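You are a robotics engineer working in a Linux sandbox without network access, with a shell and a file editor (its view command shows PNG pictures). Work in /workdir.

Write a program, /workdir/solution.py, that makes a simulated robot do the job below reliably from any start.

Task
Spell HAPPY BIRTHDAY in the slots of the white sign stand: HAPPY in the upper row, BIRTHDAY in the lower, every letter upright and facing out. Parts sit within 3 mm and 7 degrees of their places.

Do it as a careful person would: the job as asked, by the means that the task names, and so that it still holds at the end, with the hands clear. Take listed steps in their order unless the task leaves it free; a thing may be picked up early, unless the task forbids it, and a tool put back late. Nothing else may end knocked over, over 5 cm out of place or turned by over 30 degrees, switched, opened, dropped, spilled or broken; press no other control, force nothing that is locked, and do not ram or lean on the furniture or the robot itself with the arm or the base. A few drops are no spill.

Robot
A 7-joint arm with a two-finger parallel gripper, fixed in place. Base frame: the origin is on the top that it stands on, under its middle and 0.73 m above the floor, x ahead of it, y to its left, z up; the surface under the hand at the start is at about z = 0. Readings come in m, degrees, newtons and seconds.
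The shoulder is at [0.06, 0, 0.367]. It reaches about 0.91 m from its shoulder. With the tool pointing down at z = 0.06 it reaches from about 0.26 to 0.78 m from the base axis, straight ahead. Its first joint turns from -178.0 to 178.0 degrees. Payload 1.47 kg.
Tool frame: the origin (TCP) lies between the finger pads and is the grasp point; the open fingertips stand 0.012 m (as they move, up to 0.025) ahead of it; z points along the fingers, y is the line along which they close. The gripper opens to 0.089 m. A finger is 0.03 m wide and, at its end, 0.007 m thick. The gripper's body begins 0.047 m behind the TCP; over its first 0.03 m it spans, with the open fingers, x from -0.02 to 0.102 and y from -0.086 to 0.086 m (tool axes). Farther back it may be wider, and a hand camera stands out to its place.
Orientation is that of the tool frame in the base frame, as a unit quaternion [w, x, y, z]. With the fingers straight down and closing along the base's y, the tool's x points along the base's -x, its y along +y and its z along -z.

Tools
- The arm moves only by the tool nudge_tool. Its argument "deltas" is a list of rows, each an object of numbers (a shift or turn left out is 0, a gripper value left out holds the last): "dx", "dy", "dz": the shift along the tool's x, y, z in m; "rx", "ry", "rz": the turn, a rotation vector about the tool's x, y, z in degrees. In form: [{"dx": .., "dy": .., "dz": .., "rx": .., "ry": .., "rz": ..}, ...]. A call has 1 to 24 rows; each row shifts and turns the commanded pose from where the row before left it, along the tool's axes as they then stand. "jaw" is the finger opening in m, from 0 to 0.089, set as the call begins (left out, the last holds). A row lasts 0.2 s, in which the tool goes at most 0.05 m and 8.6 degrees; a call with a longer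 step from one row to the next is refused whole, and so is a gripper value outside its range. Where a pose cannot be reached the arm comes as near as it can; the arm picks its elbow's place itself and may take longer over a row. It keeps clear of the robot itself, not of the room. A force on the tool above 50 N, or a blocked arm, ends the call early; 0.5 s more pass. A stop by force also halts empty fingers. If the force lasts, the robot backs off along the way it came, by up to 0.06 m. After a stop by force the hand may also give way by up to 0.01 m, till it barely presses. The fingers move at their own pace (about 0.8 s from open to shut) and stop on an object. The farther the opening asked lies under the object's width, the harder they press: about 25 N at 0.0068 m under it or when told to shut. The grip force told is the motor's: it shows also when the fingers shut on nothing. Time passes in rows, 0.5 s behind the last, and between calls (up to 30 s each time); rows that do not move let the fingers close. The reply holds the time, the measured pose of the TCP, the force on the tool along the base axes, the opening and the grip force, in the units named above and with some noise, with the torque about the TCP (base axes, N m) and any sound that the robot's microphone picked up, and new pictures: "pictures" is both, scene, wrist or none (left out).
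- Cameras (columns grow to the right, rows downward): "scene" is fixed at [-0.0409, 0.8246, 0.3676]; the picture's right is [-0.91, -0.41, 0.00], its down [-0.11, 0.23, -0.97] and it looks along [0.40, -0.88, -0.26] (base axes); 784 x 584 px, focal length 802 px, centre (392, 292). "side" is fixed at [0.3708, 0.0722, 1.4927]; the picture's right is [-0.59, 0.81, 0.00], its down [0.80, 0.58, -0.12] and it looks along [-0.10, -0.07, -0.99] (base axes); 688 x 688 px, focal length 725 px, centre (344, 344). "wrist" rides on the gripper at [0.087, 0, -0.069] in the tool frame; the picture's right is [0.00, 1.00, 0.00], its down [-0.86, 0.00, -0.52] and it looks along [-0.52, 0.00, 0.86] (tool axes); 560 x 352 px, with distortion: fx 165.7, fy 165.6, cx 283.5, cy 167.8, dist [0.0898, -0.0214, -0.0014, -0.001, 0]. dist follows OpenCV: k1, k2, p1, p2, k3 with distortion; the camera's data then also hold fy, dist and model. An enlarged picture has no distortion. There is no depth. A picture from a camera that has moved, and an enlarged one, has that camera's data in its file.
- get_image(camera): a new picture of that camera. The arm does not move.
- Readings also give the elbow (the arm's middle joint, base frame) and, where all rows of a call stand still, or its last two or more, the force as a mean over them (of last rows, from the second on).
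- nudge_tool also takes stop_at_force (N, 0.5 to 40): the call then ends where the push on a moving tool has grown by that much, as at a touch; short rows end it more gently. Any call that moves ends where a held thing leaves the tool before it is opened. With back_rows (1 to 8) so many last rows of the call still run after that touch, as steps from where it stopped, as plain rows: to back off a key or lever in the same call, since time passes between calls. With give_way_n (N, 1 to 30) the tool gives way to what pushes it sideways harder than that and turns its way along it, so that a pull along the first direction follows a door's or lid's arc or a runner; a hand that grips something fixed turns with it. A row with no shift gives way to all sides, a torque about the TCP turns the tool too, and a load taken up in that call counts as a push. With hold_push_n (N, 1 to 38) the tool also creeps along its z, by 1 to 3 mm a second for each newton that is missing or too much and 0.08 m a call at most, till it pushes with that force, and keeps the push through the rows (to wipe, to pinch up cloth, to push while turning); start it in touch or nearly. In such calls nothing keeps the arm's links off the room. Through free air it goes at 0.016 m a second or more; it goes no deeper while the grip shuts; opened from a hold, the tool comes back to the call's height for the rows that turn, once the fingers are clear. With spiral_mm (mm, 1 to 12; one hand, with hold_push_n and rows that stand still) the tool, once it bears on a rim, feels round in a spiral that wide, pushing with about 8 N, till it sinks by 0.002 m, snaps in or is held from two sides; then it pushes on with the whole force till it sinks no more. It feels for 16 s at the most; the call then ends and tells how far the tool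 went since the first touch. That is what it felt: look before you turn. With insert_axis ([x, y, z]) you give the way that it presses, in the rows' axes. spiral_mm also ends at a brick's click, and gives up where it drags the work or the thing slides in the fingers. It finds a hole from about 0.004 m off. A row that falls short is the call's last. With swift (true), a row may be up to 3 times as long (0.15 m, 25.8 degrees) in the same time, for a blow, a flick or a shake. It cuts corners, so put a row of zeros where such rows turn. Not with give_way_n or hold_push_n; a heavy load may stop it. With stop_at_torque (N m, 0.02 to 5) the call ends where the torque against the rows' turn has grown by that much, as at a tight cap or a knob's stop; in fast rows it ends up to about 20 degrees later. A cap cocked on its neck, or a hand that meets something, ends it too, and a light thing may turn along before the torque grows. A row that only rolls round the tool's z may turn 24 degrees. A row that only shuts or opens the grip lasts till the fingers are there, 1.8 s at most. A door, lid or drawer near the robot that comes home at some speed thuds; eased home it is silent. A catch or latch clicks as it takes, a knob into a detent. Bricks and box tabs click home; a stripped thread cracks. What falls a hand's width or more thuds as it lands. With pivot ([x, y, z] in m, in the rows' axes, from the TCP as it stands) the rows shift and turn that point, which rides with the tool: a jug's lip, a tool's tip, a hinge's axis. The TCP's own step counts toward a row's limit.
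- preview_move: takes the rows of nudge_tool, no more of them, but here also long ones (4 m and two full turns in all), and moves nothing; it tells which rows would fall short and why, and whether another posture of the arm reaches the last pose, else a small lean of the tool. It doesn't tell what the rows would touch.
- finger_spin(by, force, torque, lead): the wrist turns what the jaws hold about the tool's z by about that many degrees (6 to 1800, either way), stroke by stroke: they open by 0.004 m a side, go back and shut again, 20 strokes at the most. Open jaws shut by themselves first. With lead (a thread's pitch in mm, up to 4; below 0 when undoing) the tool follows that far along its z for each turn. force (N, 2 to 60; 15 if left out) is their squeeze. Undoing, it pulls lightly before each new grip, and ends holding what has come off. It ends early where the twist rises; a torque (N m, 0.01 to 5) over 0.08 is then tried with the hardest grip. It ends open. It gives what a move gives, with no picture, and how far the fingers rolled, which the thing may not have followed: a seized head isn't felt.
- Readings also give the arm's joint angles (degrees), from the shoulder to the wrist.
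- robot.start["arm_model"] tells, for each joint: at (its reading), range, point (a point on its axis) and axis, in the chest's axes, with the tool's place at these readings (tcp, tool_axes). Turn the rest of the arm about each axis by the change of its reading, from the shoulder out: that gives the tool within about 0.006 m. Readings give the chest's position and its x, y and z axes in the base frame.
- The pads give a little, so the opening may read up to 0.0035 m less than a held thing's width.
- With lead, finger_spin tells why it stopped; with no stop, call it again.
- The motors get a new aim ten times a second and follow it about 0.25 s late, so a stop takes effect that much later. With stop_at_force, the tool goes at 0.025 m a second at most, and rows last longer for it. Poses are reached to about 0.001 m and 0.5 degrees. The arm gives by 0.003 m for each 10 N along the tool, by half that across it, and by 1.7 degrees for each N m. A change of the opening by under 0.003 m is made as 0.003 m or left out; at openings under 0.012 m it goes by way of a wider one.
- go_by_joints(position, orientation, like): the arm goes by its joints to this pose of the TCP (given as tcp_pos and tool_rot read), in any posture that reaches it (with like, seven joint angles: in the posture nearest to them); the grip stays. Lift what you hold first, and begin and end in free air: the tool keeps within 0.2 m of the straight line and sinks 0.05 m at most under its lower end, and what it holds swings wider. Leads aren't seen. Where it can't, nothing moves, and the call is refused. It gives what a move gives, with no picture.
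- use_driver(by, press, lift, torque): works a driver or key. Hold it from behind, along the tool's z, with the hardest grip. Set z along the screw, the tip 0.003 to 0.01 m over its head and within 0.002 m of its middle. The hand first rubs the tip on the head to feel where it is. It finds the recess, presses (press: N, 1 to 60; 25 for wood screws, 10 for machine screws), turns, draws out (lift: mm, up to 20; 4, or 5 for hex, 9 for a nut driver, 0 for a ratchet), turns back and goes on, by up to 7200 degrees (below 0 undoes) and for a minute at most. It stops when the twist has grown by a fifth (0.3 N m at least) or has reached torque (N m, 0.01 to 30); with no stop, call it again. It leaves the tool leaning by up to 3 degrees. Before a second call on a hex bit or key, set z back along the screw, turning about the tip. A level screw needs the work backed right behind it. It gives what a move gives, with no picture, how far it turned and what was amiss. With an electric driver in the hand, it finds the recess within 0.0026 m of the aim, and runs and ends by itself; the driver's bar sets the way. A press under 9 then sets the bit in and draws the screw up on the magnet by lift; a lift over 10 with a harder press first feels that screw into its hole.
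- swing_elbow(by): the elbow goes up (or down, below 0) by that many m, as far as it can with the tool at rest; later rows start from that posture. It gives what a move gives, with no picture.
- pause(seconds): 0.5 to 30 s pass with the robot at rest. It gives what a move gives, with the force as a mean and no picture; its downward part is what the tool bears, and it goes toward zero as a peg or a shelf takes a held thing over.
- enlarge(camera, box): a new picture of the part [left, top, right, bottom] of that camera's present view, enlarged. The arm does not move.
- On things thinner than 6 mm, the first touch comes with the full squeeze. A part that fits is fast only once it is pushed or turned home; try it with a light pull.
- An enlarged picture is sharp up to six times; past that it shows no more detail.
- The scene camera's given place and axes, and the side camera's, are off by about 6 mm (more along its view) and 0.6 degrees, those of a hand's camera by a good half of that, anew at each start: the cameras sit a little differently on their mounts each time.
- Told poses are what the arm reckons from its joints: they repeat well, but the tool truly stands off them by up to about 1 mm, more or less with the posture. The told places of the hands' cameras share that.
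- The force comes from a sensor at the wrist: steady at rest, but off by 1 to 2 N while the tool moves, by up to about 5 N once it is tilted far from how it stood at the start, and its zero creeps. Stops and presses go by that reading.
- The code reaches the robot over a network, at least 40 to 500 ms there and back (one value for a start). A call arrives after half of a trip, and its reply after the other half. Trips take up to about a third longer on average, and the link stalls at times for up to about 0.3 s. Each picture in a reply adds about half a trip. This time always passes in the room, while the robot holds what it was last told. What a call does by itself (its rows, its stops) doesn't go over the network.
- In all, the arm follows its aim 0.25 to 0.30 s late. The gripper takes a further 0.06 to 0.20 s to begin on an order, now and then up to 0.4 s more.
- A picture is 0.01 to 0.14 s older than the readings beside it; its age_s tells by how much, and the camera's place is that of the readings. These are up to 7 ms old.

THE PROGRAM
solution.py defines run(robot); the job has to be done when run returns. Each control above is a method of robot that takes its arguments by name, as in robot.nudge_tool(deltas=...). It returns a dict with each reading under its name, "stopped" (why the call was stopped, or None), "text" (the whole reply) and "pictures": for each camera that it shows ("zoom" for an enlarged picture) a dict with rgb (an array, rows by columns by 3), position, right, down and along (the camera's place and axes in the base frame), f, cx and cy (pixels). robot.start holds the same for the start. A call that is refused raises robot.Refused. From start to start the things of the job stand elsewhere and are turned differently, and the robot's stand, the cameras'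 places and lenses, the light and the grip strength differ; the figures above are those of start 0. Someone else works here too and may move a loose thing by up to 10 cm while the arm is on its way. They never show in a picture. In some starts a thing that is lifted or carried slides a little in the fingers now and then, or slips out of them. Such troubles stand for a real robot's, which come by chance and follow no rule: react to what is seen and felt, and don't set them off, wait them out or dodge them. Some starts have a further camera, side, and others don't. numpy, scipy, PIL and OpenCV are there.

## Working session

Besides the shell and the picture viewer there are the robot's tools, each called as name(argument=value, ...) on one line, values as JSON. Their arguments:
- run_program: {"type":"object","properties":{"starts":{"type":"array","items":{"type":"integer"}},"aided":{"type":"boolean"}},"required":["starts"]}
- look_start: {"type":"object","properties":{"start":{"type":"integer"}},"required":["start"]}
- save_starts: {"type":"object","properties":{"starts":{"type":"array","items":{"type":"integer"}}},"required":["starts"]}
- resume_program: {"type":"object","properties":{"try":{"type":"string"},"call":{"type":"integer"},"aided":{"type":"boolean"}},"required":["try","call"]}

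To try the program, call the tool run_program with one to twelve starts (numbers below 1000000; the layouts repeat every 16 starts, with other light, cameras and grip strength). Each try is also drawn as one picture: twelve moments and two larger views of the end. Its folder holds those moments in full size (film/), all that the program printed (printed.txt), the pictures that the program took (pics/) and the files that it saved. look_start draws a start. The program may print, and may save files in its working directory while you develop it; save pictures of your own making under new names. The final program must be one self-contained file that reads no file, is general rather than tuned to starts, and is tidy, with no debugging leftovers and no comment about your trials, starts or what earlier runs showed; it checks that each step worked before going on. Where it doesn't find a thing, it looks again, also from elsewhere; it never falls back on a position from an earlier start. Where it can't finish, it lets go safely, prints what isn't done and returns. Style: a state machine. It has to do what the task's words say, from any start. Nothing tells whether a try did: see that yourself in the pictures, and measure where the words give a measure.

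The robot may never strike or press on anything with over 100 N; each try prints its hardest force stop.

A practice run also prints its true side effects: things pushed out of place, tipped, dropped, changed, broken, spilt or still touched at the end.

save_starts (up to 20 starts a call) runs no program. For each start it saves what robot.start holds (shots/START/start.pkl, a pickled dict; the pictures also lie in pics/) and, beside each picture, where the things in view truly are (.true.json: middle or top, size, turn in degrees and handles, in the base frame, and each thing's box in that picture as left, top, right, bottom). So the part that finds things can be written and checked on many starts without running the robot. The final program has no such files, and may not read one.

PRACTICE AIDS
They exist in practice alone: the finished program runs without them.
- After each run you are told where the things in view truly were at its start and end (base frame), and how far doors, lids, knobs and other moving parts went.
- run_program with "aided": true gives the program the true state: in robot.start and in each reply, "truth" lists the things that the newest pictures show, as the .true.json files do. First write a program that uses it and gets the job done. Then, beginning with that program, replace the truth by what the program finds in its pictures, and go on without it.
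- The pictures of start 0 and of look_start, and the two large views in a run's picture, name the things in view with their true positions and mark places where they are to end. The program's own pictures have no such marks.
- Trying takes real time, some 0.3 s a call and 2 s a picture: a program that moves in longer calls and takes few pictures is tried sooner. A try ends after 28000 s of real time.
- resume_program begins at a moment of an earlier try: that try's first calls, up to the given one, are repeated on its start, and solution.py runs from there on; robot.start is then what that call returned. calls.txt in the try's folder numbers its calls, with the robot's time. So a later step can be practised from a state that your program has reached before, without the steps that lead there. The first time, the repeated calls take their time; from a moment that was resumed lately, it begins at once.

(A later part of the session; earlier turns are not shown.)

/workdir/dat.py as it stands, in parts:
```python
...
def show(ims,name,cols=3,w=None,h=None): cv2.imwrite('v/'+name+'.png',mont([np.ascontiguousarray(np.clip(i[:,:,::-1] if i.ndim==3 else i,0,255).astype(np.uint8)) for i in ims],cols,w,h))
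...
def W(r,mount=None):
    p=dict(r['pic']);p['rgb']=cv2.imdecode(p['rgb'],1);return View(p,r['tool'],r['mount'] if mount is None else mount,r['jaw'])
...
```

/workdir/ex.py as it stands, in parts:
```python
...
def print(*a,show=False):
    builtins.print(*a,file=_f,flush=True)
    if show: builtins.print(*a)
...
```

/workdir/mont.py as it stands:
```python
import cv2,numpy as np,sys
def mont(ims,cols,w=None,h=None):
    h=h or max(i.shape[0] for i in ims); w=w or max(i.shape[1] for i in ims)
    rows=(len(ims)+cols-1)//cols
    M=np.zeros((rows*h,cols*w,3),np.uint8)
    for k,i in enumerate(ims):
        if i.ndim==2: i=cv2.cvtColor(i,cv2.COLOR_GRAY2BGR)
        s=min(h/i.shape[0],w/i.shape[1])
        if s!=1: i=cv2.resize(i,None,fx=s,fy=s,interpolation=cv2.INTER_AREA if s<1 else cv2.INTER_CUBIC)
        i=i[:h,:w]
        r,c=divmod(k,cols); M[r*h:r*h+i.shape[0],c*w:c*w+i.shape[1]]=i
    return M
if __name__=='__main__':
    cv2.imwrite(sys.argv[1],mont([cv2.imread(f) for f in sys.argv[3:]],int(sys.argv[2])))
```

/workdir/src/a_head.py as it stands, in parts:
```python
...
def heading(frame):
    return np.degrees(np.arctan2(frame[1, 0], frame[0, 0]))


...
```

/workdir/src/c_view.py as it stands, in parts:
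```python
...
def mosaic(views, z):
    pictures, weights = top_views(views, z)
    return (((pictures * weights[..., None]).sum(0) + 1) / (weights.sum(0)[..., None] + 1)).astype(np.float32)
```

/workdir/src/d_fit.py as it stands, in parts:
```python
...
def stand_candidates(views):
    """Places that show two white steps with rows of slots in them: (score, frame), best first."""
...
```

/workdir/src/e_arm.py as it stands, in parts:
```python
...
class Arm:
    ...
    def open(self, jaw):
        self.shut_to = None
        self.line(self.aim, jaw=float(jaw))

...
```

run_program(starts=[19,24,27,28], aided=true)

```text
start 19: the program ran to its end; ended at 840 s after 484 calls; force stops 0; side effects: none; picture: runs/025_start19/film.png
truly, at the start (base frame, m): sign stand middle [0.291, -0.173, 0.033], turned -89.0 degrees; letter tile middle [0.265, -0.511, 0.035], turned -90.0 degrees; letter tile middle [0.265, 0.047, 0.035], turned -90.0 degrees; letter tile middle [0.375, 0.233, 0.035], turned 90.0 degrees; letter tile middle [0.375, -0.449, 0.035], turned -90.0 degrees; letter tile middle [0.265, -0.387, 0.035], turned -90.0 degrees; letter tile middle [0.375, -0.573, 0.035], turned -90.0 degrees; letter tile middle [0.265, 0.171, 0.035], turned -90.0 degrees; letter tile middle [0.375, 0.109, 0.035], turned -90.0 degrees; letter tile middle [0.265, 0.233, 0.035], turned 90.0 degrees; letter tile middle [0.375, 0.047, 0.035], turned -90.0 degrees; letter tile middle [0.375, -0.511, 0.035], turned -90.0 degrees; letter tile middle [0.265, -0.573, 0.035], turned -90.0 degrees; letter tile middle [0.375, 0.171, 0.035], turned -90.0 degrees; spare letter middle [0.265, -0.449, 0.035], turned -90.0 degrees; spare letter middle [0.375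, -0.387, 0.035], turned -90.0 degrees
truly, at the end (base frame, m): sign stand middle [0.291, -0.173, 0.033], turned -89.0 degrees; letter tile middle [0.319, -0.102, 0.08], turned -89.0 degrees; letter tile middle [0.262, -0.261, 0.038], turned -90.0 degrees; letter tile middle [0.321, -0.207, 0.08], turned -89.0 degrees; letter tile middle [0.32, -0.172, 0.08], turned -89.0 degrees; letter tile middle [0.322, -0.242, 0.08], turned -89.0 degrees; letter tile middle [0.257, -0.051, 0.038], turned -89.0 degrees; letter tile middle [0.258, -0.086, 0.038], turned -89.0 degrees; letter tile middle [0.258, -0.12, 0.038], turned -89.0 degrees; letter tile middle [0.259, -0.156, 0.038], turned -89.0 degrees; letter tile middle [0.26, -0.19, 0.038], turned -89.0 degrees; letter tile middle [0.261, -0.226, 0.038], turned -89.0 degrees; letter tile middle [0.32, -0.137, 0.08], turned -89.0 degrees; letter tile middle [0.263, -0.296, 0.038], turned -89.0 degrees; spare letter middle [0.375, -0.387, 0.035], turned -90.0 degrees; favour jar lid middle [0.565, -0.1, 0.081], turned 90.0 degrees
  !! 55 carry 0 Dropped the tile has slipped out of the fingers [ 0.38 -0.15  0.23]
CARRY: the tile has slipped out of the fingers
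254 TEST MOVE stand 6 [  6.5 -10.6   0.    0.    0.   -1.2]
265 TEST MOVE board 7 [-15.1  10.7   0.    0.    0.   10.7]
334 TEST MOVE board 9 [-10.6  13.9  -0.    0.    0.    4.5]
401 TEST MOVE stand 10 [-8.  16.1  0.   0.   0.  -0.3]
end 484 839.7 13 [1, 1]

start 24: the program ran to its end; ended at 1792 s after 1098 calls; force stops 0; side effects: none; picture: runs/025_start24/film.png
truly, at the start (base frame, m): sign stand middle [0.214, 0.275, 0.033], turned -93.0 degrees; letter tile middle [0.295, -0.068, 0.035], turned -91.0 degrees; letter tile middle [0.29, 0.506, 0.035], turned -89.0 degrees; letter tile middle [0.395, 0.694, 0.035], turned 91.0 degrees; letter tile middle [0.406, -0.008, 0.035], turned -91.0 degrees; letter tile middle [0.298, 0.056, 0.035], turned -91.0 degrees; letter tile middle [0.404, -0.132, 0.035], turned -91.0 degrees; letter tile middle [0.286, 0.63, 0.035], turned -89.0 degrees; letter tile middle [0.398, 0.57, 0.035], turned -89.0 degrees; letter tile middle [0.285, 0.692, 0.035], turned 91.0 degrees; letter tile middle [0.399, 0.508, 0.035], turned -89.0 degrees; letter tile middle [0.405, -0.07, 0.035], turned -91.0 degrees; letter tile middle [0.294, -0.13, 0.035], turned -91.0 degrees; letter tile middle [0.396, 0.632, 0.035], turned -89.0 degrees; favour jar lid middle [0.565, 0.35, 0.081], turned 90.0 degrees; favour jar middle [0.565, 0.35, 0.043], turned 90.0 degrees
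truly, at the end (base frame, m): sign stand middle [0.214, 0.275, 0.033], turned -93.0 degrees; letter tile middle [0.477, 0.364, 0.006], turned 40.0 degrees; letter tile middle [0.245, 0.309, 0.08], turned -93.0 degrees; letter tile middle [0.243, 0.239, 0.08], turned -93.0 degrees; letter tile middle [0.244, 0.274, 0.08], turned -93.0 degrees; letter tile middle [0.241, 0.204, 0.08], turned -93.0 degrees; letter tile middle [0.189, 0.399, 0.038], turned -93.0 degrees; letter tile middle [0.187, 0.364, 0.038], turned -93.0 degrees; letter tile middle [0.186, 0.329, 0.038], turned -93.0 degrees; letter tile middle [0.184, 0.294, 0.038], turned -93.0 degrees; letter tile middle [0.248, 0.344, 0.08], turned -93.0 degrees; letter tile middle [0.181, 0.224, 0.038], turned -93.0 degrees; letter tile middle [0.179, 0.189, 0.038], turned -93.0 degrees; letter tile middle [0.178, 0.154, 0.038], turned -92.0 degrees; spare letter middle [0.296, -0.006, 0.035], turned -91.0 degrees; spare letter middle [0.288, 0.568, 0.035], turned -89.0 degrees
63 TEST MOVE board 1 [-14.2 -31.5   0.    0.    0.    1.7]
165 TEST MOVE board 3 [ -5.4 -57.    0.    0.    0.   -5.7]
234 TEST MOVE stand 4 [-62.4  73.1   0.    0.    0.    6.8]
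  !! 276 insert 4 Setback the slot is not seen [0.49 0.25 0.21]
INSERT: the slot is not seen
  !! 345 insert 4 Setback the slot is not seen [0.49 0.25 0.21]
INSERT: the slot is not seen
  !! 413 insert 4 Dropped the tile has slipped out of the fingers [0.41 0.29 0.21]
INSERT: the tile has slipped out of the fingers
  !! 459 pick 4 Setback the fingers cannot get down to the tile [0.48 0.36 0.06]
PICK: the fingers cannot get down to the tile
  !! 539 pick 4 Setback the fingers cannot get down to the tile [0.49 0.35 0.07]
PICK: the fingers cannot get down to the tile
  !! 558 pick 4 Setback the fingers cannot get down to the tile [0.48 0.36 0.08]
PICK: the fingers cannot get down to the tile
  !! 576 pick 4 Setback the fingers cannot get down to the tile [0.49 0.35 0.07]
PICK: the fingers cannot get down to the tile
  !! 592 pick 4 Setback the way down is blocked [0.49 0.35 0.08]
PICK: the way down is blocked
  !! 598 pick 4 Setback the fingers cannot get down to the tile [0.48 0.36 0.06]
PICK: the fingers cannot get down to the tile
622 TEST MOVE stand 9 [-19.4   0.2   0.    0.    0.  -13.5]
  !! 688 insert 9 Setback the A does not go into its slot [0.24 0.33 0.17]
INSERT: the A does not go into its slot
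  !! 782 insert 9 Setback the A does not go into its slot [0.24 0.32 0.18]
INSERT: the A does not go into its slot
  !! 785 put_down 9 Dropped the tile has slipped out of the fingers [0.39 0.21 0.19]
PUT_DOWN: the tile has slipped out of the fingers
  !! 907 carry 11 Dropped the tile has slipped out of the fingers [0.28 0.31 0.2 ]
CARRY: the tile has slipped out of the fingers
Not done: the H, letter 5 of BIRTHDAY, is not known to be in its slot.
end 1098 1791.5 12 [1, 3, 2, 1, 9]

start 27: the program ran to its end; ended at 985 s after 594 calls; force stops 0; side effects: none; picture: runs/025_start27/film.png
truly, at the start (base frame, m): sign stand middle [0.214, 0.279, 0.033], turned -86.0 degrees; letter tile middle [0.306, -0.062, 0.035], turned -91.0 degrees; letter tile middle [0.265, 0.497, 0.035], turned -90.0 degrees; letter tile middle [0.375, 0.683, 0.035], turned 90.0 degrees; letter tile middle [0.417, -0.002, 0.035], turned -91.0 degrees; letter tile middle [0.309, 0.062, 0.035], turned -91.0 degrees; letter tile middle [0.415, -0.126, 0.035], turned -91.0 degrees; letter tile middle [0.265, 0.621, 0.035], turned -90.0 degrees; letter tile middle [0.375, 0.559, 0.035], turned -90.0 degrees; letter tile middle [0.265, 0.683, 0.035], turned 90.0 degrees; letter tile middle [0.375, 0.497, 0.035], turned -90.0 degrees; letter tile middle [0.416, -0.064, 0.035], turned -91.0 degrees; letter tile middle [0.305, -0.124, 0.035], turned -91.0 degrees; letter tile middle [0.375, 0.621, 0.035], turned -90.0 degrees; spare letter middle [0.265, 0.559, 0.035], turned -90.0 degrees; left letter board middle [0.345, 0.59, 0.01], turned -90.0 degrees
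truly, at the end (base frame, m): sign stand middle [0.214, 0.279, 0.033], turned -86.0 degrees; letter tile middle [0.239, 0.351, 0.08], turned -85.0 degrees; letter tile middle [0.19, 0.189, 0.038], turned -85.0 degrees; letter tile middle [0.247, 0.246, 0.08], turned -85.0 degrees; letter tile middle [0.244, 0.281, 0.08], turned -85.0 degrees; letter tile middle [0.249, 0.212, 0.08], turned -86.0 degrees; letter tile middle [0.174, 0.399, 0.038], turned -85.0 degrees; letter tile middle [0.177, 0.364, 0.038], turned -85.0 degrees; letter tile middle [0.179, 0.329, 0.038], turned -86.0 degrees; letter tile middle [0.182, 0.295, 0.038], turned -85.0 degrees; letter tile middle [0.185, 0.26, 0.038], turned -85.0 degrees; letter tile middle [0.187, 0.225, 0.038], turned -85.0 degrees; letter tile middle [0.241, 0.316, 0.08], turned -85.0 degrees; letter tile middle [0.192, 0.154, 0.038], turned -85.0 degrees; spare letter middle [0.265, 0.559, 0.035], turned -90.0 degrees; spare letter middle [0.307, 0.0, 0.035], turned -91.0 degrees
157 TEST MOVE board 3 [ 43.7 -18.5   0.    0.    0.    7. ]
227 TEST MOVE stand 4 [ 6.8 52.8  0.   0.   0.   7.7]
306 TEST MOVE board 7 [-22.2  46.9   0.    0.    0.  -10.7]
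  !! 364 insert 7 Setback the Y has slid too far in the fingers [0.19 0.15 0.13]
INSERT: the Y has slid too far in the fingers
  !! 472 pick 11 Setback the fingers cannot get down to the tile [0.38 0.68 0.09]
PICK: the fingers cannot get down to the tile
513 TEST MOVE stand 12 [10.3 -0.1  0.   0.   0.  10. ]
end 594 984.7 13 [2, 1, 1, 1]

start 28: the program ran to its end; ended at 892 s after 507 calls; force stops 0; side effects: none; picture: runs/025_start28/film.png
truly, at the start (base frame, m): sign stand middle [0.272, -0.223, 0.033], turned -95.0 degrees; letter tile middle [0.222, -0.568, 0.035], turned -91.0 degrees; letter tile middle [0.245, -0.006, 0.035], turned -89.0 degrees; letter tile middle [0.351, 0.182, 0.035], turned 91.0 degrees; letter tile middle [0.333, -0.507, 0.035], turned -91.0 degrees; letter tile middle [0.224, -0.444, 0.035], turned -91.0 degrees; letter tile middle [0.331, -0.631, 0.035], turned -91.0 degrees; letter tile middle [0.243, 0.118, 0.035], turned -89.0 degrees; letter tile middle [0.354, 0.058, 0.035], turned -89.0 degrees; letter tile middle [0.242, 0.18, 0.035], turned 91.0 degrees; letter tile middle [0.355, -0.004, 0.035], turned -89.0 degrees; letter tile middle [0.332, -0.569, 0.035], turned -91.0 degrees; letter tile middle [0.221, -0.63, 0.035], turned -91.0 degrees; letter tile middle [0.353, 0.12, 0.035], turned -89.0 degrees; spare letter middle [0.223, -0.506, 0.035], turned -91.0 degrees; spare letter middle [0.334, -0.445, 0.035], turned -91.0 degrees
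truly, at the end (base frame, m): sign stand middle [0.272, -0.223, 0.033], turned -95.0 degrees; letter tile middle [0.308, -0.156, 0.08], turned -95.0 degrees; letter tile middle [0.233, -0.308, 0.038], turned -95.0 degrees; letter tile middle [0.299, -0.26, 0.08], turned -95.0 degrees; letter tile middle [0.302, -0.226, 0.08], turned -95.0 degrees; letter tile middle [0.295, -0.296, 0.08], turned -95.0 degrees; letter tile middle [0.252, -0.098, 0.038], turned -95.0 degrees; letter tile middle [0.249, -0.134, 0.038], turned -95.0 degrees; letter tile middle [0.246, -0.169, 0.038], turned -95.0 degrees; letter tile middle [0.243, -0.203, 0.038], turned -95.0 degrees; letter tile middle [0.24, -0.237, 0.038], turned -95.0 degrees; letter tile middle [0.236, -0.273, 0.038], turned -95.0 degrees; letter tile middle [0.304, -0.191, 0.08], turned -95.0 degrees; letter tile middle [0.229, -0.343, 0.038], turned -96.0 degrees; spare letter middle [0.334, -0.445, 0.035], turned -91.0 degrees; spare letter middle [0.223, -0.506, 0.035], turned -91.0 degrees
115 TEST MOVE stand 2 [-35.4  37.2   0.    0.    0.    2.3]
227 TEST MOVE board 6 [-52.6 -34.    0.    0.    0.   19.2]
382 TEST MOVE board 11 [ 82.7   6.8   0.    0.    0.  -17.8]
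453 TEST MOVE stand 12 [47.5 47.3  0.   0.   0.  19. ]
end 507 892.0 13 [1, 1, 1]
```

```bash
cd /workdir; python3 - <<'E'
import re
t=open('runs/025_start24/log.txt').read()
t=re.sub(r'stopped in row (\d+): .*? \[',r'row \1 [',t)
L=t.split('\n');i=[k for k,l in enumerate(L) if 'TEST MOVE stand 4' in l][0]
print('\n'.join(l[:150] for l in L[i:i+95]))
E
```

```text
234 TEST MOVE stand 4 [-62.4  73.1   0.    0.    0.    6.8]
234 t 413.2 CARRY 4 [-20. -32.   6. 171.   3.  43.  74.]
236 t 417.0 INSERT 4 [ 53.   5.   4. 149.  -1.  26. 144.]
    fit 88 letter 1 sup 0.96 moved [-1.1 -0.1 -0.7 -0.2 -0.7 -0.2] vs truth [-1.3 -0.3 -1.7 -0.2 -0.9 -0.5] 1
    fit 89 sign 1 sup 0.01 moved [ 0.3 -0.4 -0.1  0.   0.  -0. ] vs truth [-62.3  72.6  -0.1   0.    0.    6.8] 0
    fit 89 sign 1 sup 0.21 moved [-0.  19.3  0.  -0.  -0.  -6.8] vs truth [-64.9  92.1   0.   -0.   -0.   -0. ] 0
    fit 102 sign 4 sup 0.17 moved [ 2.2 -0.1  0.   0.   0.  -0.2] vs truth [-42.   31.1   0.    0.    0.   -0.2] 0
    fit 106 sign 4 sup 0.02 moved [ 3.2 -2.4  0.   0.   0.  -0.1] vs truth [  47.1 -257.6    0.     0.     0.   -72.1] 0
  !! 276 insert 4 Setback the slot is not seen [0.49 0.25 0.21]
276 t 476.7 BACK_OFF 4 [ 34.  13.  -6. 123.  13.  44.  93.]
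276 t 476.7 PUT_DOWN 4 [ 34.  13.  -6. 123.  13.  44.  93.]
    fit 107 letter 1 sup 1.00 moved [-1.   0.1 -3.1  0.1  0.9  0. ] vs truth [ 0.3  1.8 -1.8] lean 8/10
    fit 108 letter 1 sup 1.00 moved [ 0.7  0.   0.5 -0.   0.4 -0. ] vs truth [-0.5  0.  -0.6 -0.1  0.6  0.3] 2
    281 nudge_tool None [0.4707, -0.1103, 0.0688] F [0.6, 0.3, 0.0] T [-0.04, 0.08, 0.01] 0.0121
    282 nudge_tool row 13 [0.4709, -0.1106, 0.0621] F [0.4, 0.2, 0.1] T [-0.03, 0.04, 0.0] 0.0121
284 t 500.2 CHOOSE 4 [  -9.    4.   -5.  137.    0.   39. -104.]
284 t 500.2 EXAMINE 4 [  -9.    4.   -5.  137.    0.   39. -104.]
    fit 112 letter 4 sup 0.86 moved [-0.2 -0.  -0.  -0.2 -0.6 -2.3] vs truth [ 0.   0.1  0.2 -0.1 -0.   0.4] 0
    fit 114 letter 6 sup 0.82 moved [-0.  -0.1 -0.   0.  -0.1  0.4] vs truth [ 0.   0.   0.2 -0.1 -0.1  0.8] 0
297 t 523.1 CHOOSE 4 [-16.  24.   3. 114.  -4.  50.  -8.]
297 t 523.1 PICK 4 [-16.  24.   3. 114.  -4.  50.  -8.]
    fit 115 letter 1 sup 0.98 moved [ 0.2  0.2 -0.1  0.1  0.5 -0.7] vs truth [0.3 0.2 0.1 0.  0.4 0.1] 0
303 t 535.5 CARRY 4 [-15.   4.  -0. 137.   0.  39.  76.]
305 t 540.0 INSERT 4 [ 55.   5.   2. 149.   0.  26. -37.]
    fit 116 letter 1 sup 0.96 moved [-0.1 -0.2 -0.4  0.1  0.5 -0. ] vs truth [ 0.4  0.  -0.3  0.1  0.8 -0.1] 0
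    fit 117 sign 1 sup 0.02 moved [ 0.2  0.3 -0.1  0.   0.   0.1] vs truth [-62.4  73.3  -0.1   0.    0.    6.9] 0
    fit 117 sign 1 sup 0.15 moved [ -6.8 -15.8  -0.2   0.   -0.   -6.7] vs truth [-67.4  56.5  -0.2   0.   -0.    0.1] 0
    fit 130 sign 4 sup 0.17 moved [ 0.1 -0.1  0.   0.   0.  -0.2] vs truth [-44.1  31.1   0.    0.    0.   -0.2] 0
    fit 134 sign 4 sup 0.02 moved [ 3.  -3.1  0.   0.   0.   0.2] vs truth [  46.3 -257.6    0.     0.     0.   -71.8] 0
  !! 345 insert 4 Setback the slot is not seen [0.49 0.25 0.21]
345 t 597.7 BACK_OFF 4 [ 34.  12.  -6. 123.  14.  44.  93.]
345 t 597.7 PUT_DOWN 4 [ 34.  12.  -6. 123.  14.  44.  93.]
    fit 135 letter 1 sup 0.58 moved [-1.3 -0.2  1.5 -0.3  2.3  0. ] vs truth [ 2.  -7.  13.1] lean 5/14
    fit 135 letter 1 sup 1.00 moved [  5.9   0.1 -14.6  -0.1  -4.7   0. ] vs truth [-0.9  1.8 -1.9] lean 12/14
    fit 136 letter 1 sup 1.00 moved [-0.7  0.   0.7  0.  -0.5 -0. ] vs truth [ 0.8  0.5 -1.9  0.1 -0.6  0.2] 2
    350 nudge_tool None [0.4702, -0.1105, 0.0798] F [0.4, -0.2, 0.0] T [0.03, 0.06, 0.01] 0.0121
    351 nudge_tool row 13 [0.4701, -0.1109, 0.0727] F [0.4, 0.0, 0.0] T [-0.01, 0.04, 0.01] 0.0121
353 t 621.8 CHOOSE 4 [ -30.    6.   15.  134.   -0.   44. -164.]
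353 t 621.8 EXAMINE 4 [ -30.    6.   15.  134.   -0.   44. -164.]
    fit 140 letter 4 sup 0.89 moved [ 0.2  0.1  0.4 -0.  -0.9  2.7] vs truth [ 0.1 -0.2  0.1 -0.1  0.2 -0.2] 0
    fit 142 letter 6 sup 0.80 moved [-0.   0.  -0.1 -0.  -0.1  0.3] vs truth [ 0.1 -0.1 -0.  -0.1  0.1  0.2] 0
366 t 643.8 CHOOSE 4 [ -1.  15.  -3. 128. -10.  41. -54.]
366 t 643.8 PICK 4 [ -1.  15.  -3. 128. -10.  41. -54.]
    fit 143 letter 1 sup 0.93 moved [-0.5  0.1 -0.3 -0.  -0.3 -0.4] vs truth [-0.6  0.2 -0.3  0.1 -0.4 -0.3] 0
372 t 656.2 CARRY 4 [-15.   4.  -0. 137.   0.  38.  16.]
374 t 661.0 INSERT 4 [ 54.   5.   3. 149.  -1.  26. 144.]
    fit 144 letter 1 sup 0.92 moved [ 1.  -0.3  0.4 -0.2  1.4 -0.1] vs truth [ 0.6 -0.2  1.  -0.   1.4 -0.2] 0
    fit 145 sign 1 sup 0.00 moved [-0.  -0.2 -0.   0.  -0.  -0. ] vs truth [-62.6  72.7  -0.    0.   -0.    6.8] 0
    fit 145 sign 1 sup 0.20 moved [ 0.  19.5  0.  -0.  -0.  -6.8] vs truth [-64.9  92.3   0.   -0.   -0.   -0. ] 0
    fit 158 sign 4 sup 0.17 moved [-0.1 -0.2  0.   0.   0.  -0.4] vs truth [-44.3  31.1   0.    0.    0.   -0.4] 0
    413 go_by_joints the held thing left the tool; the commanded pose is now the measured one [0.4098, 0.2932, 0.2104] F [0.3, 0.3, -0.2] T [-0.04, 0.
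  !! 413 insert 4 Dropped the tile has slipped out of the fingers [0.41 0.29 0.21]
413 t 716.6 BACK_OFF 4 [  40.    3.    1.  136.   -7.   33. -145.]
413 t 716.6 CHOOSE 4 [  40.    3.    1.  136.   -7.   33. -145.]
413 t 716.6 SEARCH 4 [  40.    3.    1.  136.   -7.   33. -145.]
    fit 174 sign 4 sup 0.97 moved [-0.2  1.6  0.   0.   0.   0.1] vs truth [-0.2  0.1  0.   0.   0.   0.1] 0
443 t 759.2 EXAMINE 4 [ 74. -26.   2. 163. -10.  42. -93.]
    fit 178 letter 4 sup 0.83 moved [  0.2  -0.4   0.   -0.   -0.6 -14.8] vs truth [0.5 0.3 0.3] lean 90/90
    fit 180 letter 6 sup 0.80 moved [-0.   0.  -0.2  0.1  0.2 -0.1] vs truth [0.4 0.4 0.3] lean 90/90
455 t 789.7 CHOOSE 4 [ 50.  30.   1. 104. -11.  48. -70.]
455 t 789.7 PICK 4 [ 50.  30.   1. 104. -11.  48. -70.]
    fit 181 letter 1 sup 0.98 moved [-0.3 -0.8 -0.3 -0.  -0.2 -0. ] vs truth [-0.   0.5 -0.4] lean 90/90
    459 nudge_tool row 5 [0.4809, 0.3609, 0.0619] F [0.1, -0.4, 0.6] T [0.09, -0.07, -0.01] 0.0385
  !! 459 pick 4 Setback the fingers cannot get down to the tile [0.48 0.36 0.06]
459 t 800.7 BACK_OFF 4 [ 32.  45.  -0. 101.  42.  48.  49.]
460 t 802.7 CHOOSE 4 [ 32.  29.  -2. 103.  37.  59.  58.]
460 t 802.7 PICK 5 [ 32.  29.  -2. 103.  37.  59.  58.]
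    fit 182 letter 1 sup 1.00 moved [-0.2  0.7  0.3  0.3  0.9  0. ] vs truth [ 0.5  0.4 -0.1  0.1  0.9 -0.5] 0
466 t 815.3 CARRY 5 [ -3.  -9.  -5. 152. -15.  37. -85.]
468 t 818.9 INSERT 5 [ 63. -11.   0. 166.  -6.  32. -19.]
    fit 183 letter 1 sup 1.00 moved [-0.7  0.   0.3 -0.1 -1.2 -0.1] vs truth [-1.4  0.5  0.6 -0.  -1.2 -0. ] 1
    fit 184 sign 1 sup 1.00 moved [-0.1  0.4  0.1  0.  -0.1 -0. ] vs truth [-0.2  0.5  0.1  0.  -0.1  0. ] 0
    472 nudge_tool None [0.1808, 0.225, 0.0688] F [0.4, 0.3, -0.3] T [0.01, 0.06, 0.0] 0.0121
    473 nudge_tool None [0.181, 0.2249, 0.0622] F [0.5, 0.7, -0.4] T [-0.03, 0.07, 0.01] 0.0121
475 t 829.1 CHECK 5 [ 62. -12.   2. 167.  -5.  31. -20.]
    fit 185 letter 1 sup 1.00 moved [ 0.   0.2  1.8  0.1 -3.  -0.1] vs truth [-0.4  0.   1.8  0.1 -3.  -0.1] 0
477 t 830.6 CHOOSE 5 [ 64. -23.   0. 163.  -4.  47. -20.]
477 t 830.6 PICK 6 [ 64. -23.   0. 163.  -4.  47. -20.]
    fit 186 letter 1 sup 1.00 moved [ 0.5  1.2  0.   1.   1.3 -0.4] vs truth [ 0.4  0.1 -0.2  0.1  1.1 -0.6] 0
483 t 842.3 CARRY 6 [ -5. -30. -23. 168. -30.  42. -91.]
485 t 845.7 INSERT 6 [ 60. -21.   1. 172.  -5.  37. -22.]
    fit 187 letter 1 sup 1.00 moved [-0.5  0.1 -2.6  0.2 -0.4 -0. ] vs truth [ 0.1 -0.4 -0.2  0.1 -0.4 -0. ] 2
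    fit 188 sign 1 sup 1.00 moved [-0.1 -0.1 -0.1  0.  -0.1  0.1] vs truth [-0.4  0.4 -0.1  0.  -0.1  0.1] 0
    489 nudge_tool None [0.1788, 0.1903, 0.0844] F [0.7, 0.2, -0.2] T [-0.03, 0.1, 0.0] 0.0121
    490 nudge_tool None [0.1786, 0.1904, 0.0782] F [0.4, 0.1, -0.5] T [-0.02, 0.05, 0.0] 0.0121
492 t 855.7 CHECK 6 [ 59. -22.   2. 172.  -4.  38. -23.]
    fit 189 letter 1 sup 1.00 moved [-0.3 -0.2  2.3  0.4 -2.1  0.8] vs truth [-0.9 -0.1  2.3  0.4 -2.1  0.9] 0
494 t 857.0 CHOOSE 6 [ 59. -32.   2. 169.  -3.  50. -24.]
494 t 857.0 PICK 7 [ 59. -32.   2. 169.  -3.  50. -24.]
    fit 190 letter 1 sup 0.87 moved [-4.9 -0.3  0.6 -1.9 -0.2 -0.8] vs truth [-1.3  0.5  1.   0.4  0.3  0.8] 0
500 t 869.6 CARRY 7 [ 63.  59.  -1.  50.  -1.  69. -30.]
505 t 881.8 INSERT 7 [ 144.   19. -105.  158. -144.  -33.  100.]
    fit 191 letter 1 sup 1.00 moved [ 1.5 -0.3 -2.  -0.3  1.3 -0.1] vs truth [ 0.9 -0.4 -1.1 -0.4  1.2  0.1] 1
    fit 192 sign 1 sup 0.97 moved [ 0.1  0.1 -0.3 -0.1  0.  -0.1] vs truth [-0.2  0.5 -0.3 -0.1  0.   0.1] 0
    509 nudge_tool row 7 [0.1768, 0.1569, 0.0866] F [1.2, -0.3, -1.0] T [-0.1, 0.03, 0.01] 0.0121
```

```bash
cd /workdir && cat > /tmp/t46.py <<'E'
from dat import *
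log=L('runs/025_start24')
vs=[W(r) for r in log[90:99]]
print([r['tag'] for r in log[88:108]])
print([(round(s,2),f[:2,3],heading(f).round()) for s,f in stand_candidates(vs)])
v2=[W(r) for r in log[162:171]]
print([(round(s,2),f[:2,3],heading(f).round()) for s,f in stand_candidates(v2)])
ims=[mosaic(v,z)[:200,250:560]*130 for v in (vs,v2) for z in (.024,.066)]
show([cv2.resize(i,None,fx=2,fy=2) for i in ims]+[vs[2].image,vs[3].image],'m',cols=2,w=620,h=400)
E
python3 - < /tmp/t46.py
```

```text
['insert', 'insert', 'insert', 'insert', 'insert', 'insert', 'insert', 'insert', 'insert', 'insert', 'insert', 'insert', 'insert', 'insert', 'insert', 'insert', 'insert', 'insert', 'insert', 'put_down']
[(np.float64(0.44), array([0.25, 0.32]), np.float64(-93.0)), (np.float64(0.29), array([0.47, 0.31]), np.float64(15.0)), (np.float64(0.25), array([0.46, 0.77]), np.float64(177.0))]
[(np.float64(0.74), array([0.21, 0.27]), np.float64(-93.0)), (np.float64(0.31), array([0.47, 0.3 ]), np.float64(18.0)), (np.float64(0.27), array([0.21, 0.11]), np.float64(-93.0))]
```

View /workdir/v/m.png

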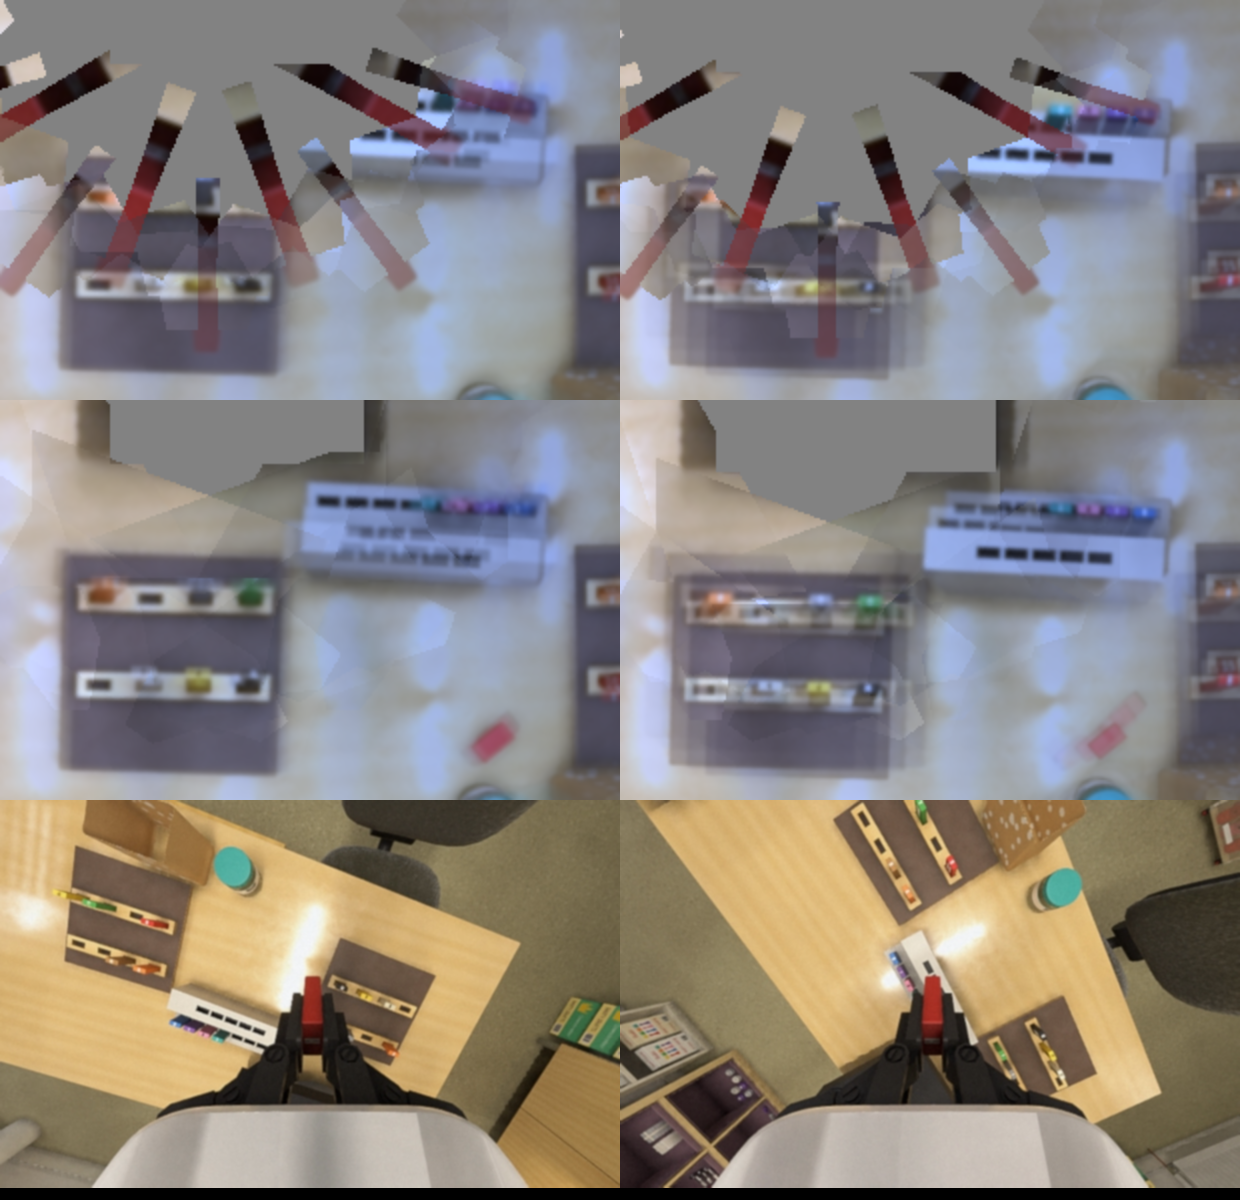

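```bash
cd /workdir && python3 - <<'E'
import re
t=open('runs/025_start24/log.txt').read()
t=re.sub(r'stopped in row (\d+): .*? \[',r'row \1 [',t)
L=t.split('\n');i=[k for k,l in enumerate(L) if 'TEST MOVE stand 9' in l][0]
print('\n'.join(l[:150] for l in L[i:i+22]));print('....')
j=[k for k,l in enumerate(L) if '!! 688' in l][0]
print('\n'.join(l[:150] for l in L[j-6:j+34]))
t=open('runs/025_start27/log.txt').read()
t=re.sub(r'stopped in row (\d+): .*? \[',r'row \1 [',t)
L=t.split('\n');print('=====27')
for key in ('!! 364','!! 472'):
    j=[k for k,l in enumerate(L) if key in l][0]
    print('\n'.join(l[:190] for l in L[j-9:j+8]));print('...')
E
```

```text
622 TEST MOVE stand 9 [-19.4   0.2   0.    0.    0.  -13.5]
622 t 1091.1 CARRY 9 [ 65.  25.   1. 108.  -0.  48. 152.]
624 t 1093.6 INSERT 9 [ 62.  -2.  -3. 148.  -0.  34. 166.]
    fit 229 letter 1 sup 1.00 moved [-0.8 -0.1  0.4 -0.1  0.  -0. ] vs truth [-1.1  0.1 -0.1  0.  -0.  -0.4] 1
    fit 230 sign 1 sup 0.07 moved [-0.9  1.  -0.5  0.1  0.   0.5] vs truth [-20.8   0.9  -0.5   0.1   0.  -12.9] 0
    fit 230 sign 1 sup 0.68 moved [ 1.1 -0.1 -0.5 -0.2 -0.  13.5] vs truth [-19.1  -0.6  -0.5  -0.2   0.    0.1] 0
    627 nudge_tool row 6 [0.2465, 0.3268, 0.1548] F [0.8, 0.4, -0.2] T [-0.05, 0.1, 0.01] 0.0121
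    fit 231 letter 1 sup 1.00 moved [ 0.6  0.   0.5 -0.2  0.2 -0.1] vs truth [ 0.3 -0.7  0.1 -0.7  0.2 -0. ] 1
    fit 232 sign 1 sup 0.70 moved [ 0.8 -0.3 -0.7 -0.1 -0.   0.1] vs truth [-18.3  -0.9  -0.7  -0.1  -0.    0.2] 0
    631 nudge_tool row 4 [0.2463, 0.3263, 0.1546] F [0.6, 0.0, 0.7] T [-0.01, 0.06, 0.01] 0.0121
    fit 233 letter 1 sup 1.00 moved [ 0.9 -0.   0.8 -0.   1.3  0. ] vs truth [ 0.4  0.3  1.1  0.   1.4 -0.1] 1
    fit 234 sign 1 sup 0.70 moved [-0.   0.7 -0.5 -0.1  0.  -0.1] vs truth [-18.3  -0.2  -0.5  -0.1   0.    0.1] 0
    635 nudge_tool row 4 [0.2465, 0.3281, 0.1549] F [0.2, 0.0, 0.2] T [0.02, 0.03, 0.02] 0.0121
    fit 235 letter 1 sup 1.00 moved [-0.1  0.  -0.1 -0.1 -0.1 -0. ] vs truth [ 1.  -0.5 -0.1 -0.3 -0.2 -0.1] 1
    fit 236 sign 1 sup 0.70 moved [ 0.1 -0.5 -0.6 -0.1 -0.  -0. ] vs truth [-18.2  -0.7  -0.6  -0.1  -0.    0.1] 0
    639 nudge_tool row 4 [0.2478, 0.3282, 0.1548] F [0.5, 0.3, 0.2] T [-0.04, 0.04, 0.01] 0.0121
    fit 237 letter 1 sup 1.00 moved [ 0.3  0.   0.5 -0.   0.  -0.1] vs truth [ 0.9  0.4  0.9 -0.4  0.1 -0.2] 1
    fit 238 sign 1 sup 0.70 moved [-0.   0.2 -0.7 -0.1  0.   0. ] vs truth [-18.2  -0.5  -0.7  -0.1   0.    0.1] 0
    643 nudge_tool row 4 [0.2457, 0.3289, 0.1547] F [0.5, -0.3, 0.7] T [0.01, 0.05, 0.01] 0.0121
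    fit 239 letter 1 sup 1.00 moved [-0.1  0.  -0.  -0.1 -0.1 -0.1] vs truth [ 0.9 -0.4  0.3 -0.1 -0.5 -0.3] 1
    fit 240 sign 1 sup 0.73 moved [-0.  -0.2 -0.4 -0.1  0.  -0. ] vs truth [-18.2  -0.7  -0.4  -0.1   0.    0.1] 0
    647 nudge_tool row 4 [0.2456, 0.3272, 0.1548] F [0.1, -0.6, 0.7] T [0.04, 0.03, 0.02] 0.0121
....
    fit 257 letter 1 sup 0.96 moved [ 0.2 -0.2  0.3 -0.   0.2  0.1] vs truth [ 1.  -0.1  1.1  0.2  0.3 -0.2] 1
    fit 258 sign 1 sup 0.65 moved [-0.5  0.1 -0.7 -0.1 -0.   0.1] vs truth [-17.   -0.5  -0.7  -0.1  -0.    0.1] 0
    683 nudge_tool row 4 [0.2488, 0.3267, 0.154] F [0.3, -0.1, 0.3] T [-0.04, 0.03, 0.01] 0.0121
    fit 259 letter 1 sup 0.96 moved [-0.2 -0.1 -0.2  0.  -0.3  0. ] vs truth [ 0.7  0.2  0.6 -0.1 -0.3  0.3] 1
    fit 260 sign 1 sup 0.67 moved [-0.1  0.4 -0.5 -0.1 -0.  -0. ] vs truth [-17.1  -0.1  -0.5  -0.1  -0.    0.1] 0
    687 nudge_tool row 4 [0.2451, 0.327, 0.1541] F [0.3, -0.7, 0.7] T [0.03, 0.05, 0.01] 0.0121
  !! 688 insert 9 Setback the A does not go into its slot [0.24 0.33 0.17]
688 t 1145.6 BACK_OFF 9 [ 56.  -1.   5. 147.  -1.  35. 154.]
689 t 1146.7 PUT_DOWN 9 [ 54.  -4.   5. 148.   1.  37. 164.]
    fit 261 letter 1 sup 0.96 moved [-0.3  0.2 -0.1  0.1  0.4 -0. ] vs truth [ 0.4 -0.1  0.5 -0.7  1.8 -0.5] 1
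    fit 262 letter 1 sup 1.00 moved [-0.4  0.1 -0.5  0.2 -1.4  0.1] vs truth [ 0.4 -0.3 -0.2 -0.  -1.5 -0.4] 1
    694 nudge_tool None [0.4704, -0.1122, 0.0633] F [0.2, 0.0, -0.3] T [0.0, 0.02, 0.01] 0.0121
    695 nudge_tool row 13 [0.4707, -0.1123, 0.0569] F [0.4, 0.0, 0.3] T [0.03, 0.06, 0.01] 0.0121
697 t 1164.1 CHOOSE 9 [  -6.    5.  -10.  136.    3.   41. -106.]
697 t 1164.1 EXAMINE 9 [  -6.    5.  -10.  136.    3.   41. -106.]
    fit 266 letter 4 sup 0.88 moved [ 0.  -0.1  0.1  0.4  0.4 -1.8] vs truth [-0.1 -0.6  0.1  0.  -0.  -0.7] 0
    fit 268 letter 6 sup 0.84 moved [-0.  -0.   0.2  0.  -0.1  0.4] vs truth [-0.1 -0.7  0.3  0.  -0.1 -0.2] 0
710 t 1187.1 CHOOSE 9 [-17.  24.   5. 114.  -4.  50.  -8.]
710 t 1187.1 PICK 9 [-17.  24.   5. 114.  -4.  50.  -8.]
    fit 269 letter 1 sup 0.93 moved [-0.3  0.   0.1  0.   0.3 -0.5] vs truth [-0.5 -0.7  0.3  0.1  0.2 -0.8] 0
716 t 1198.4 CARRY 9 [-15.   4.  -0. 136.   0.  39.  76.]
718 t 1202.2 INSERT 9 [ 49.  -2.  12. 148.   0.  34. -27.]
    fit 270 letter 1 sup 1.00 moved [ 0.3 -0.   0.4  0.   0.1 -0. ] vs truth [-1.  -0.1  0.3  0.3  0.   0.2] 0
    fit 271 sign 1 sup 0.67 moved [ 1.8 -0.4 -0.4 -0.  -0.1  0. ] vs truth [-15.3  -0.6  -0.4  -0.   -0.1   0.1] 0
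    721 nudge_tool row 4 [0.2461, 0.3245, 0.1557] F [0.5, -0.1, 0.2] T [-0.02, 0.05, 0.01] 0.0121
    fit 272 letter 1 sup 1.00 moved [ 0.9 -0.1 -0.5  0.1  0.9 -0.1] vs truth [ 0.2 -0.5  0.  -0.2  0.6  0.1] 1
    fit 273 sign 1 sup 0.74 moved [ 1.8 -0.2 -0.5 -0.1 -0.1  0. ] vs truth [-13.5  -0.8  -0.5  -0.1  -0.1   0.1] 0
    725 nudge_tool row 4 [0.2463, 0.3233, 0.156] F [0.5, -0.5, 0.8] T [0.0, 0.05, 0.01] 0.0121
    fit 274 letter 1 sup 1.00 moved [-0.1  0.   0.  -0.   0.1 -0. ] vs truth [ 0.1 -0.7 -0.3 -0.3 -0.   0.1] 1
    fit 275 sign 1 sup 0.76 moved [ 1.2 -0.  -1.  -0.1  0.1 -0.1] vs truth [-12.2  -0.8  -1.   -0.1   0.1   0. ] 0
    729 nudge_tool row 4 [0.2461, 0.3229, 0.156] F [0.7, -0.5, 0.7] T [0.02, 0.08, 0.01] 0.0121
    fit 276 letter 1 sup 1.00 moved [-0.9  0.1  0.8 -0.1 -1.2  0.1] vs truth [-0.2 -0.3  0.2 -0.4 -1.3 -0.3] 1
    fit 277 sign 1 sup 0.73 moved [ 0.2  0.2 -1.2 -0.1  0.1 -0. ] vs truth [-12.   -0.6  -1.2  -0.1   0.1  -0. ] 0
    733 nudge_tool row 4 [0.247, 0.3203, 0.1556] F [0.4, -0.4, 0.5] T [0.0, 0.01, 0.01] 0.0121
    fit 278 letter 1 sup 1.00 moved [ 0.2 -0.  -0.1  0.   0.  -0.1] vs truth [-0.3  0.2  0.5 -0.1  0.2 -0.4] 0
    fit 279 sign 1 sup 0.73 moved [-0.6 -0.2 -0.5 -0.1  0.   0. ] vs truth [-12.7  -0.8  -0.5  -0.1   0.   -0. ] 0
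    737 nudge_tool row 4 [0.2447, 0.3216, 0.1556] F [0.6, -0.4, 0.9] T [-0.01, 0.05, 0.01] 0.0121
    fit 280 letter 1 sup 1.00 moved [-0.1 -0.1  0.1  0.1 -0.  -0.1] vs truth [-0.5  0.   0.4 -0.  -0.3  0.1] 1
    fit 281 sign 1 sup 0.69 moved [ 0.4  0.1 -0.8 -0.1  0.1  0.1] vs truth [-12.3  -0.7  -0.8  -0.1   0.1   0. ] 0
    741 nudge_tool row 3 [0.2465, 0.3202, 0.1589] F [0.4, -0.4, 0.6] T [-0.01, 0.03, 0.01] 0.0121
=====27
    fit 125 letter 4 sup 0.65 moved [-0.1 -0.   0.2 -0.5  0.2 -4.8] vs truth [ 1.1 -1.4  0.8 -1.4  0.4  0.4] 0
    fit 127 letter 6 sup 0.67 moved [ 0.5 -0.5  0.3 -1.  -0.2  0.6] vs truth [ 1.6 -1.9  1.1 -2.4  0.2  1.1] 0
352 t 585.5 CHOOSE 7 [66. 55. -1. 62.  1. 63. 64.]
352 t 585.5 PICK 7 [66. 55. -1. 62.  1. 63. 64.]
    fit 128 letter 1 sup 0.91 moved [ 0.4 -0.6  0.9 -0.2 -0.6  0.7] vs truth [-1.1  1.3  2.   2.2 -0.9  1.8] 0
358 t 598.6 CARRY 7 [ 59.  47.   5.  73.  -3.  52. -27.]
362 t 607.9 INSERT 7 [  24.   -2.    9.  158. -159.  -21.   98.]
    fit 129 letter 1 sup 1.00 moved [-0.2 -0.8 -0.8 -0.2  1.2  0.1] vs truth [ 0.5 -3.1  0.8 -0.1  1.2  0.3] 1
    fit 130 sign 1 sup 1.00 moved [ 1.1 -5.8  0.2 -0.1 -0.1  0.2] vs truth [ 0.6 -4.9  0.2 -0.1 -0.1  1.3] 0
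  !! 364 insert 7 Setback the Y has slid too far in the fingers [0.19 0.15 0.13]
364 t 607.9 BACK_OFF 7 [  24.   -2.    9.  158. -159.  -21.   98.]
365 t 609.3 PUT_DOWN 7 [  23.  -13.   12.  156. -163.  -34.  105.]
    fit 131 letter 1 sup 1.00 moved [ 0.2  0.  -0.1 -0.1 -0.5  0.2] vs truth [ 0.3 -3.1 -0.2 -0.3  0.7  0.4] 1
    fit 132 letter 1 sup 1.00 moved [ 0.7  0.1 -0.7  0.   1.3  0. ] vs truth [ 1.  -0.8  0.3  0.3  1.3  0.4] 1
    374 nudge_tool None [0.4835, -0.0997, 0.0659] F [-0.2, -0.2, 0.1] T [0.02, -0.03, 0.0] 0.0121
    375 nudge_tool row 12 [0.484, -0.1, 0.0605] F [-0.3, 0.0, 0.7] T [0.0, -0.02, 0.0] 0.0121
377 t 632.2 CHOOSE 7 [ -30.   10.   16.  128.   -1.   49. -163.]
...
    fit 155 sign 1 sup 1.00 moved [ 0.4 -0.4 -0.   0.1  0.2 -0.1] vs truth [-0.1  1.5 -0.   0.1  0.2  1.1] 0
    463 nudge_tool None [0.2446, 0.2817, 0.1101] F [-0.1, -0.1, 0.3] T [0.02, -0.01, 0.0] 0.0121
    464 nudge_tool None [0.2446, 0.2817, 0.1032] F [0.2, -0.1, 0.3] T [0.03, 0.03, 0.0] 0.0121
466 t 784.8 CHECK 10 [ 53. -10.   4. 156.   3.  32. 139.]
    fit 156 letter 1 sup 1.00 moved [-0.2 -0.1  0.2  0.1 -0.1  0.4] vs truth [-0.9  1.4  0.2  0.1 -0.1  0.5] 0
468 t 785.9 CHOOSE 10 [ 52. -12.   4. 155.   1.  37. 140.]
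468 t 785.9 PICK 11 [ 52. -12.   4. 155.   1.  37. 140.]
    fit 157 letter 1 sup 1.00 moved [ 6.5 -4.4 -0.4 -0.8  1.2  0.5] vs truth [ 1.5 -1.7  0.7 -0.2  0.9  0.8] 0
    short 472 [ -2.    0.1 -35.2  -0.1  -0.   -0.1] [ 64.  82.   0.  24.   3.  67. 152.] time_s: 793.0 tcp_pos: [0.3765, 0.6811, 0.0948] tool_rot: [-0.044, 0.711, -0.7, -0.044] ft_force: [0.
  !! 472 pick 11 Setback the fingers cannot get down to the tile [0.38 0.68 0.09]
472 t 793.0 BACK_OFF 11 [ 64.  82.   0.  24.   3.  67. 152.]
473 t 795.5 CHOOSE 11 [ 62.  65.   4.  40.   0.  67. 154.]
473 t 795.5 EXAMINE 11 [ 62.  65.   4.  40.   0.  67. 154.]
    fit 161 letter 4 sup 0.69 moved [-0.5 -0.6  0.4 -1.7  1.8  0.1] vs truth [ 1.1 -1.3  1.2 -2.3  0.7  2.9] 0
    fit 163 letter 6 sup 0.73 moved [ 0.5 -0.1  0.4  0.4 -0.8 -1. ] vs truth [ 1.6 -1.3  1.6 -1.9 -0.   1.9] 0
485 t 820.4 CHOOSE 11 [66. 64. -3. 45.  3. 70. 36.]
485 t 820.4 PICK 11 [66. 64. -3. 45.  3. 70. 36.]
...
```

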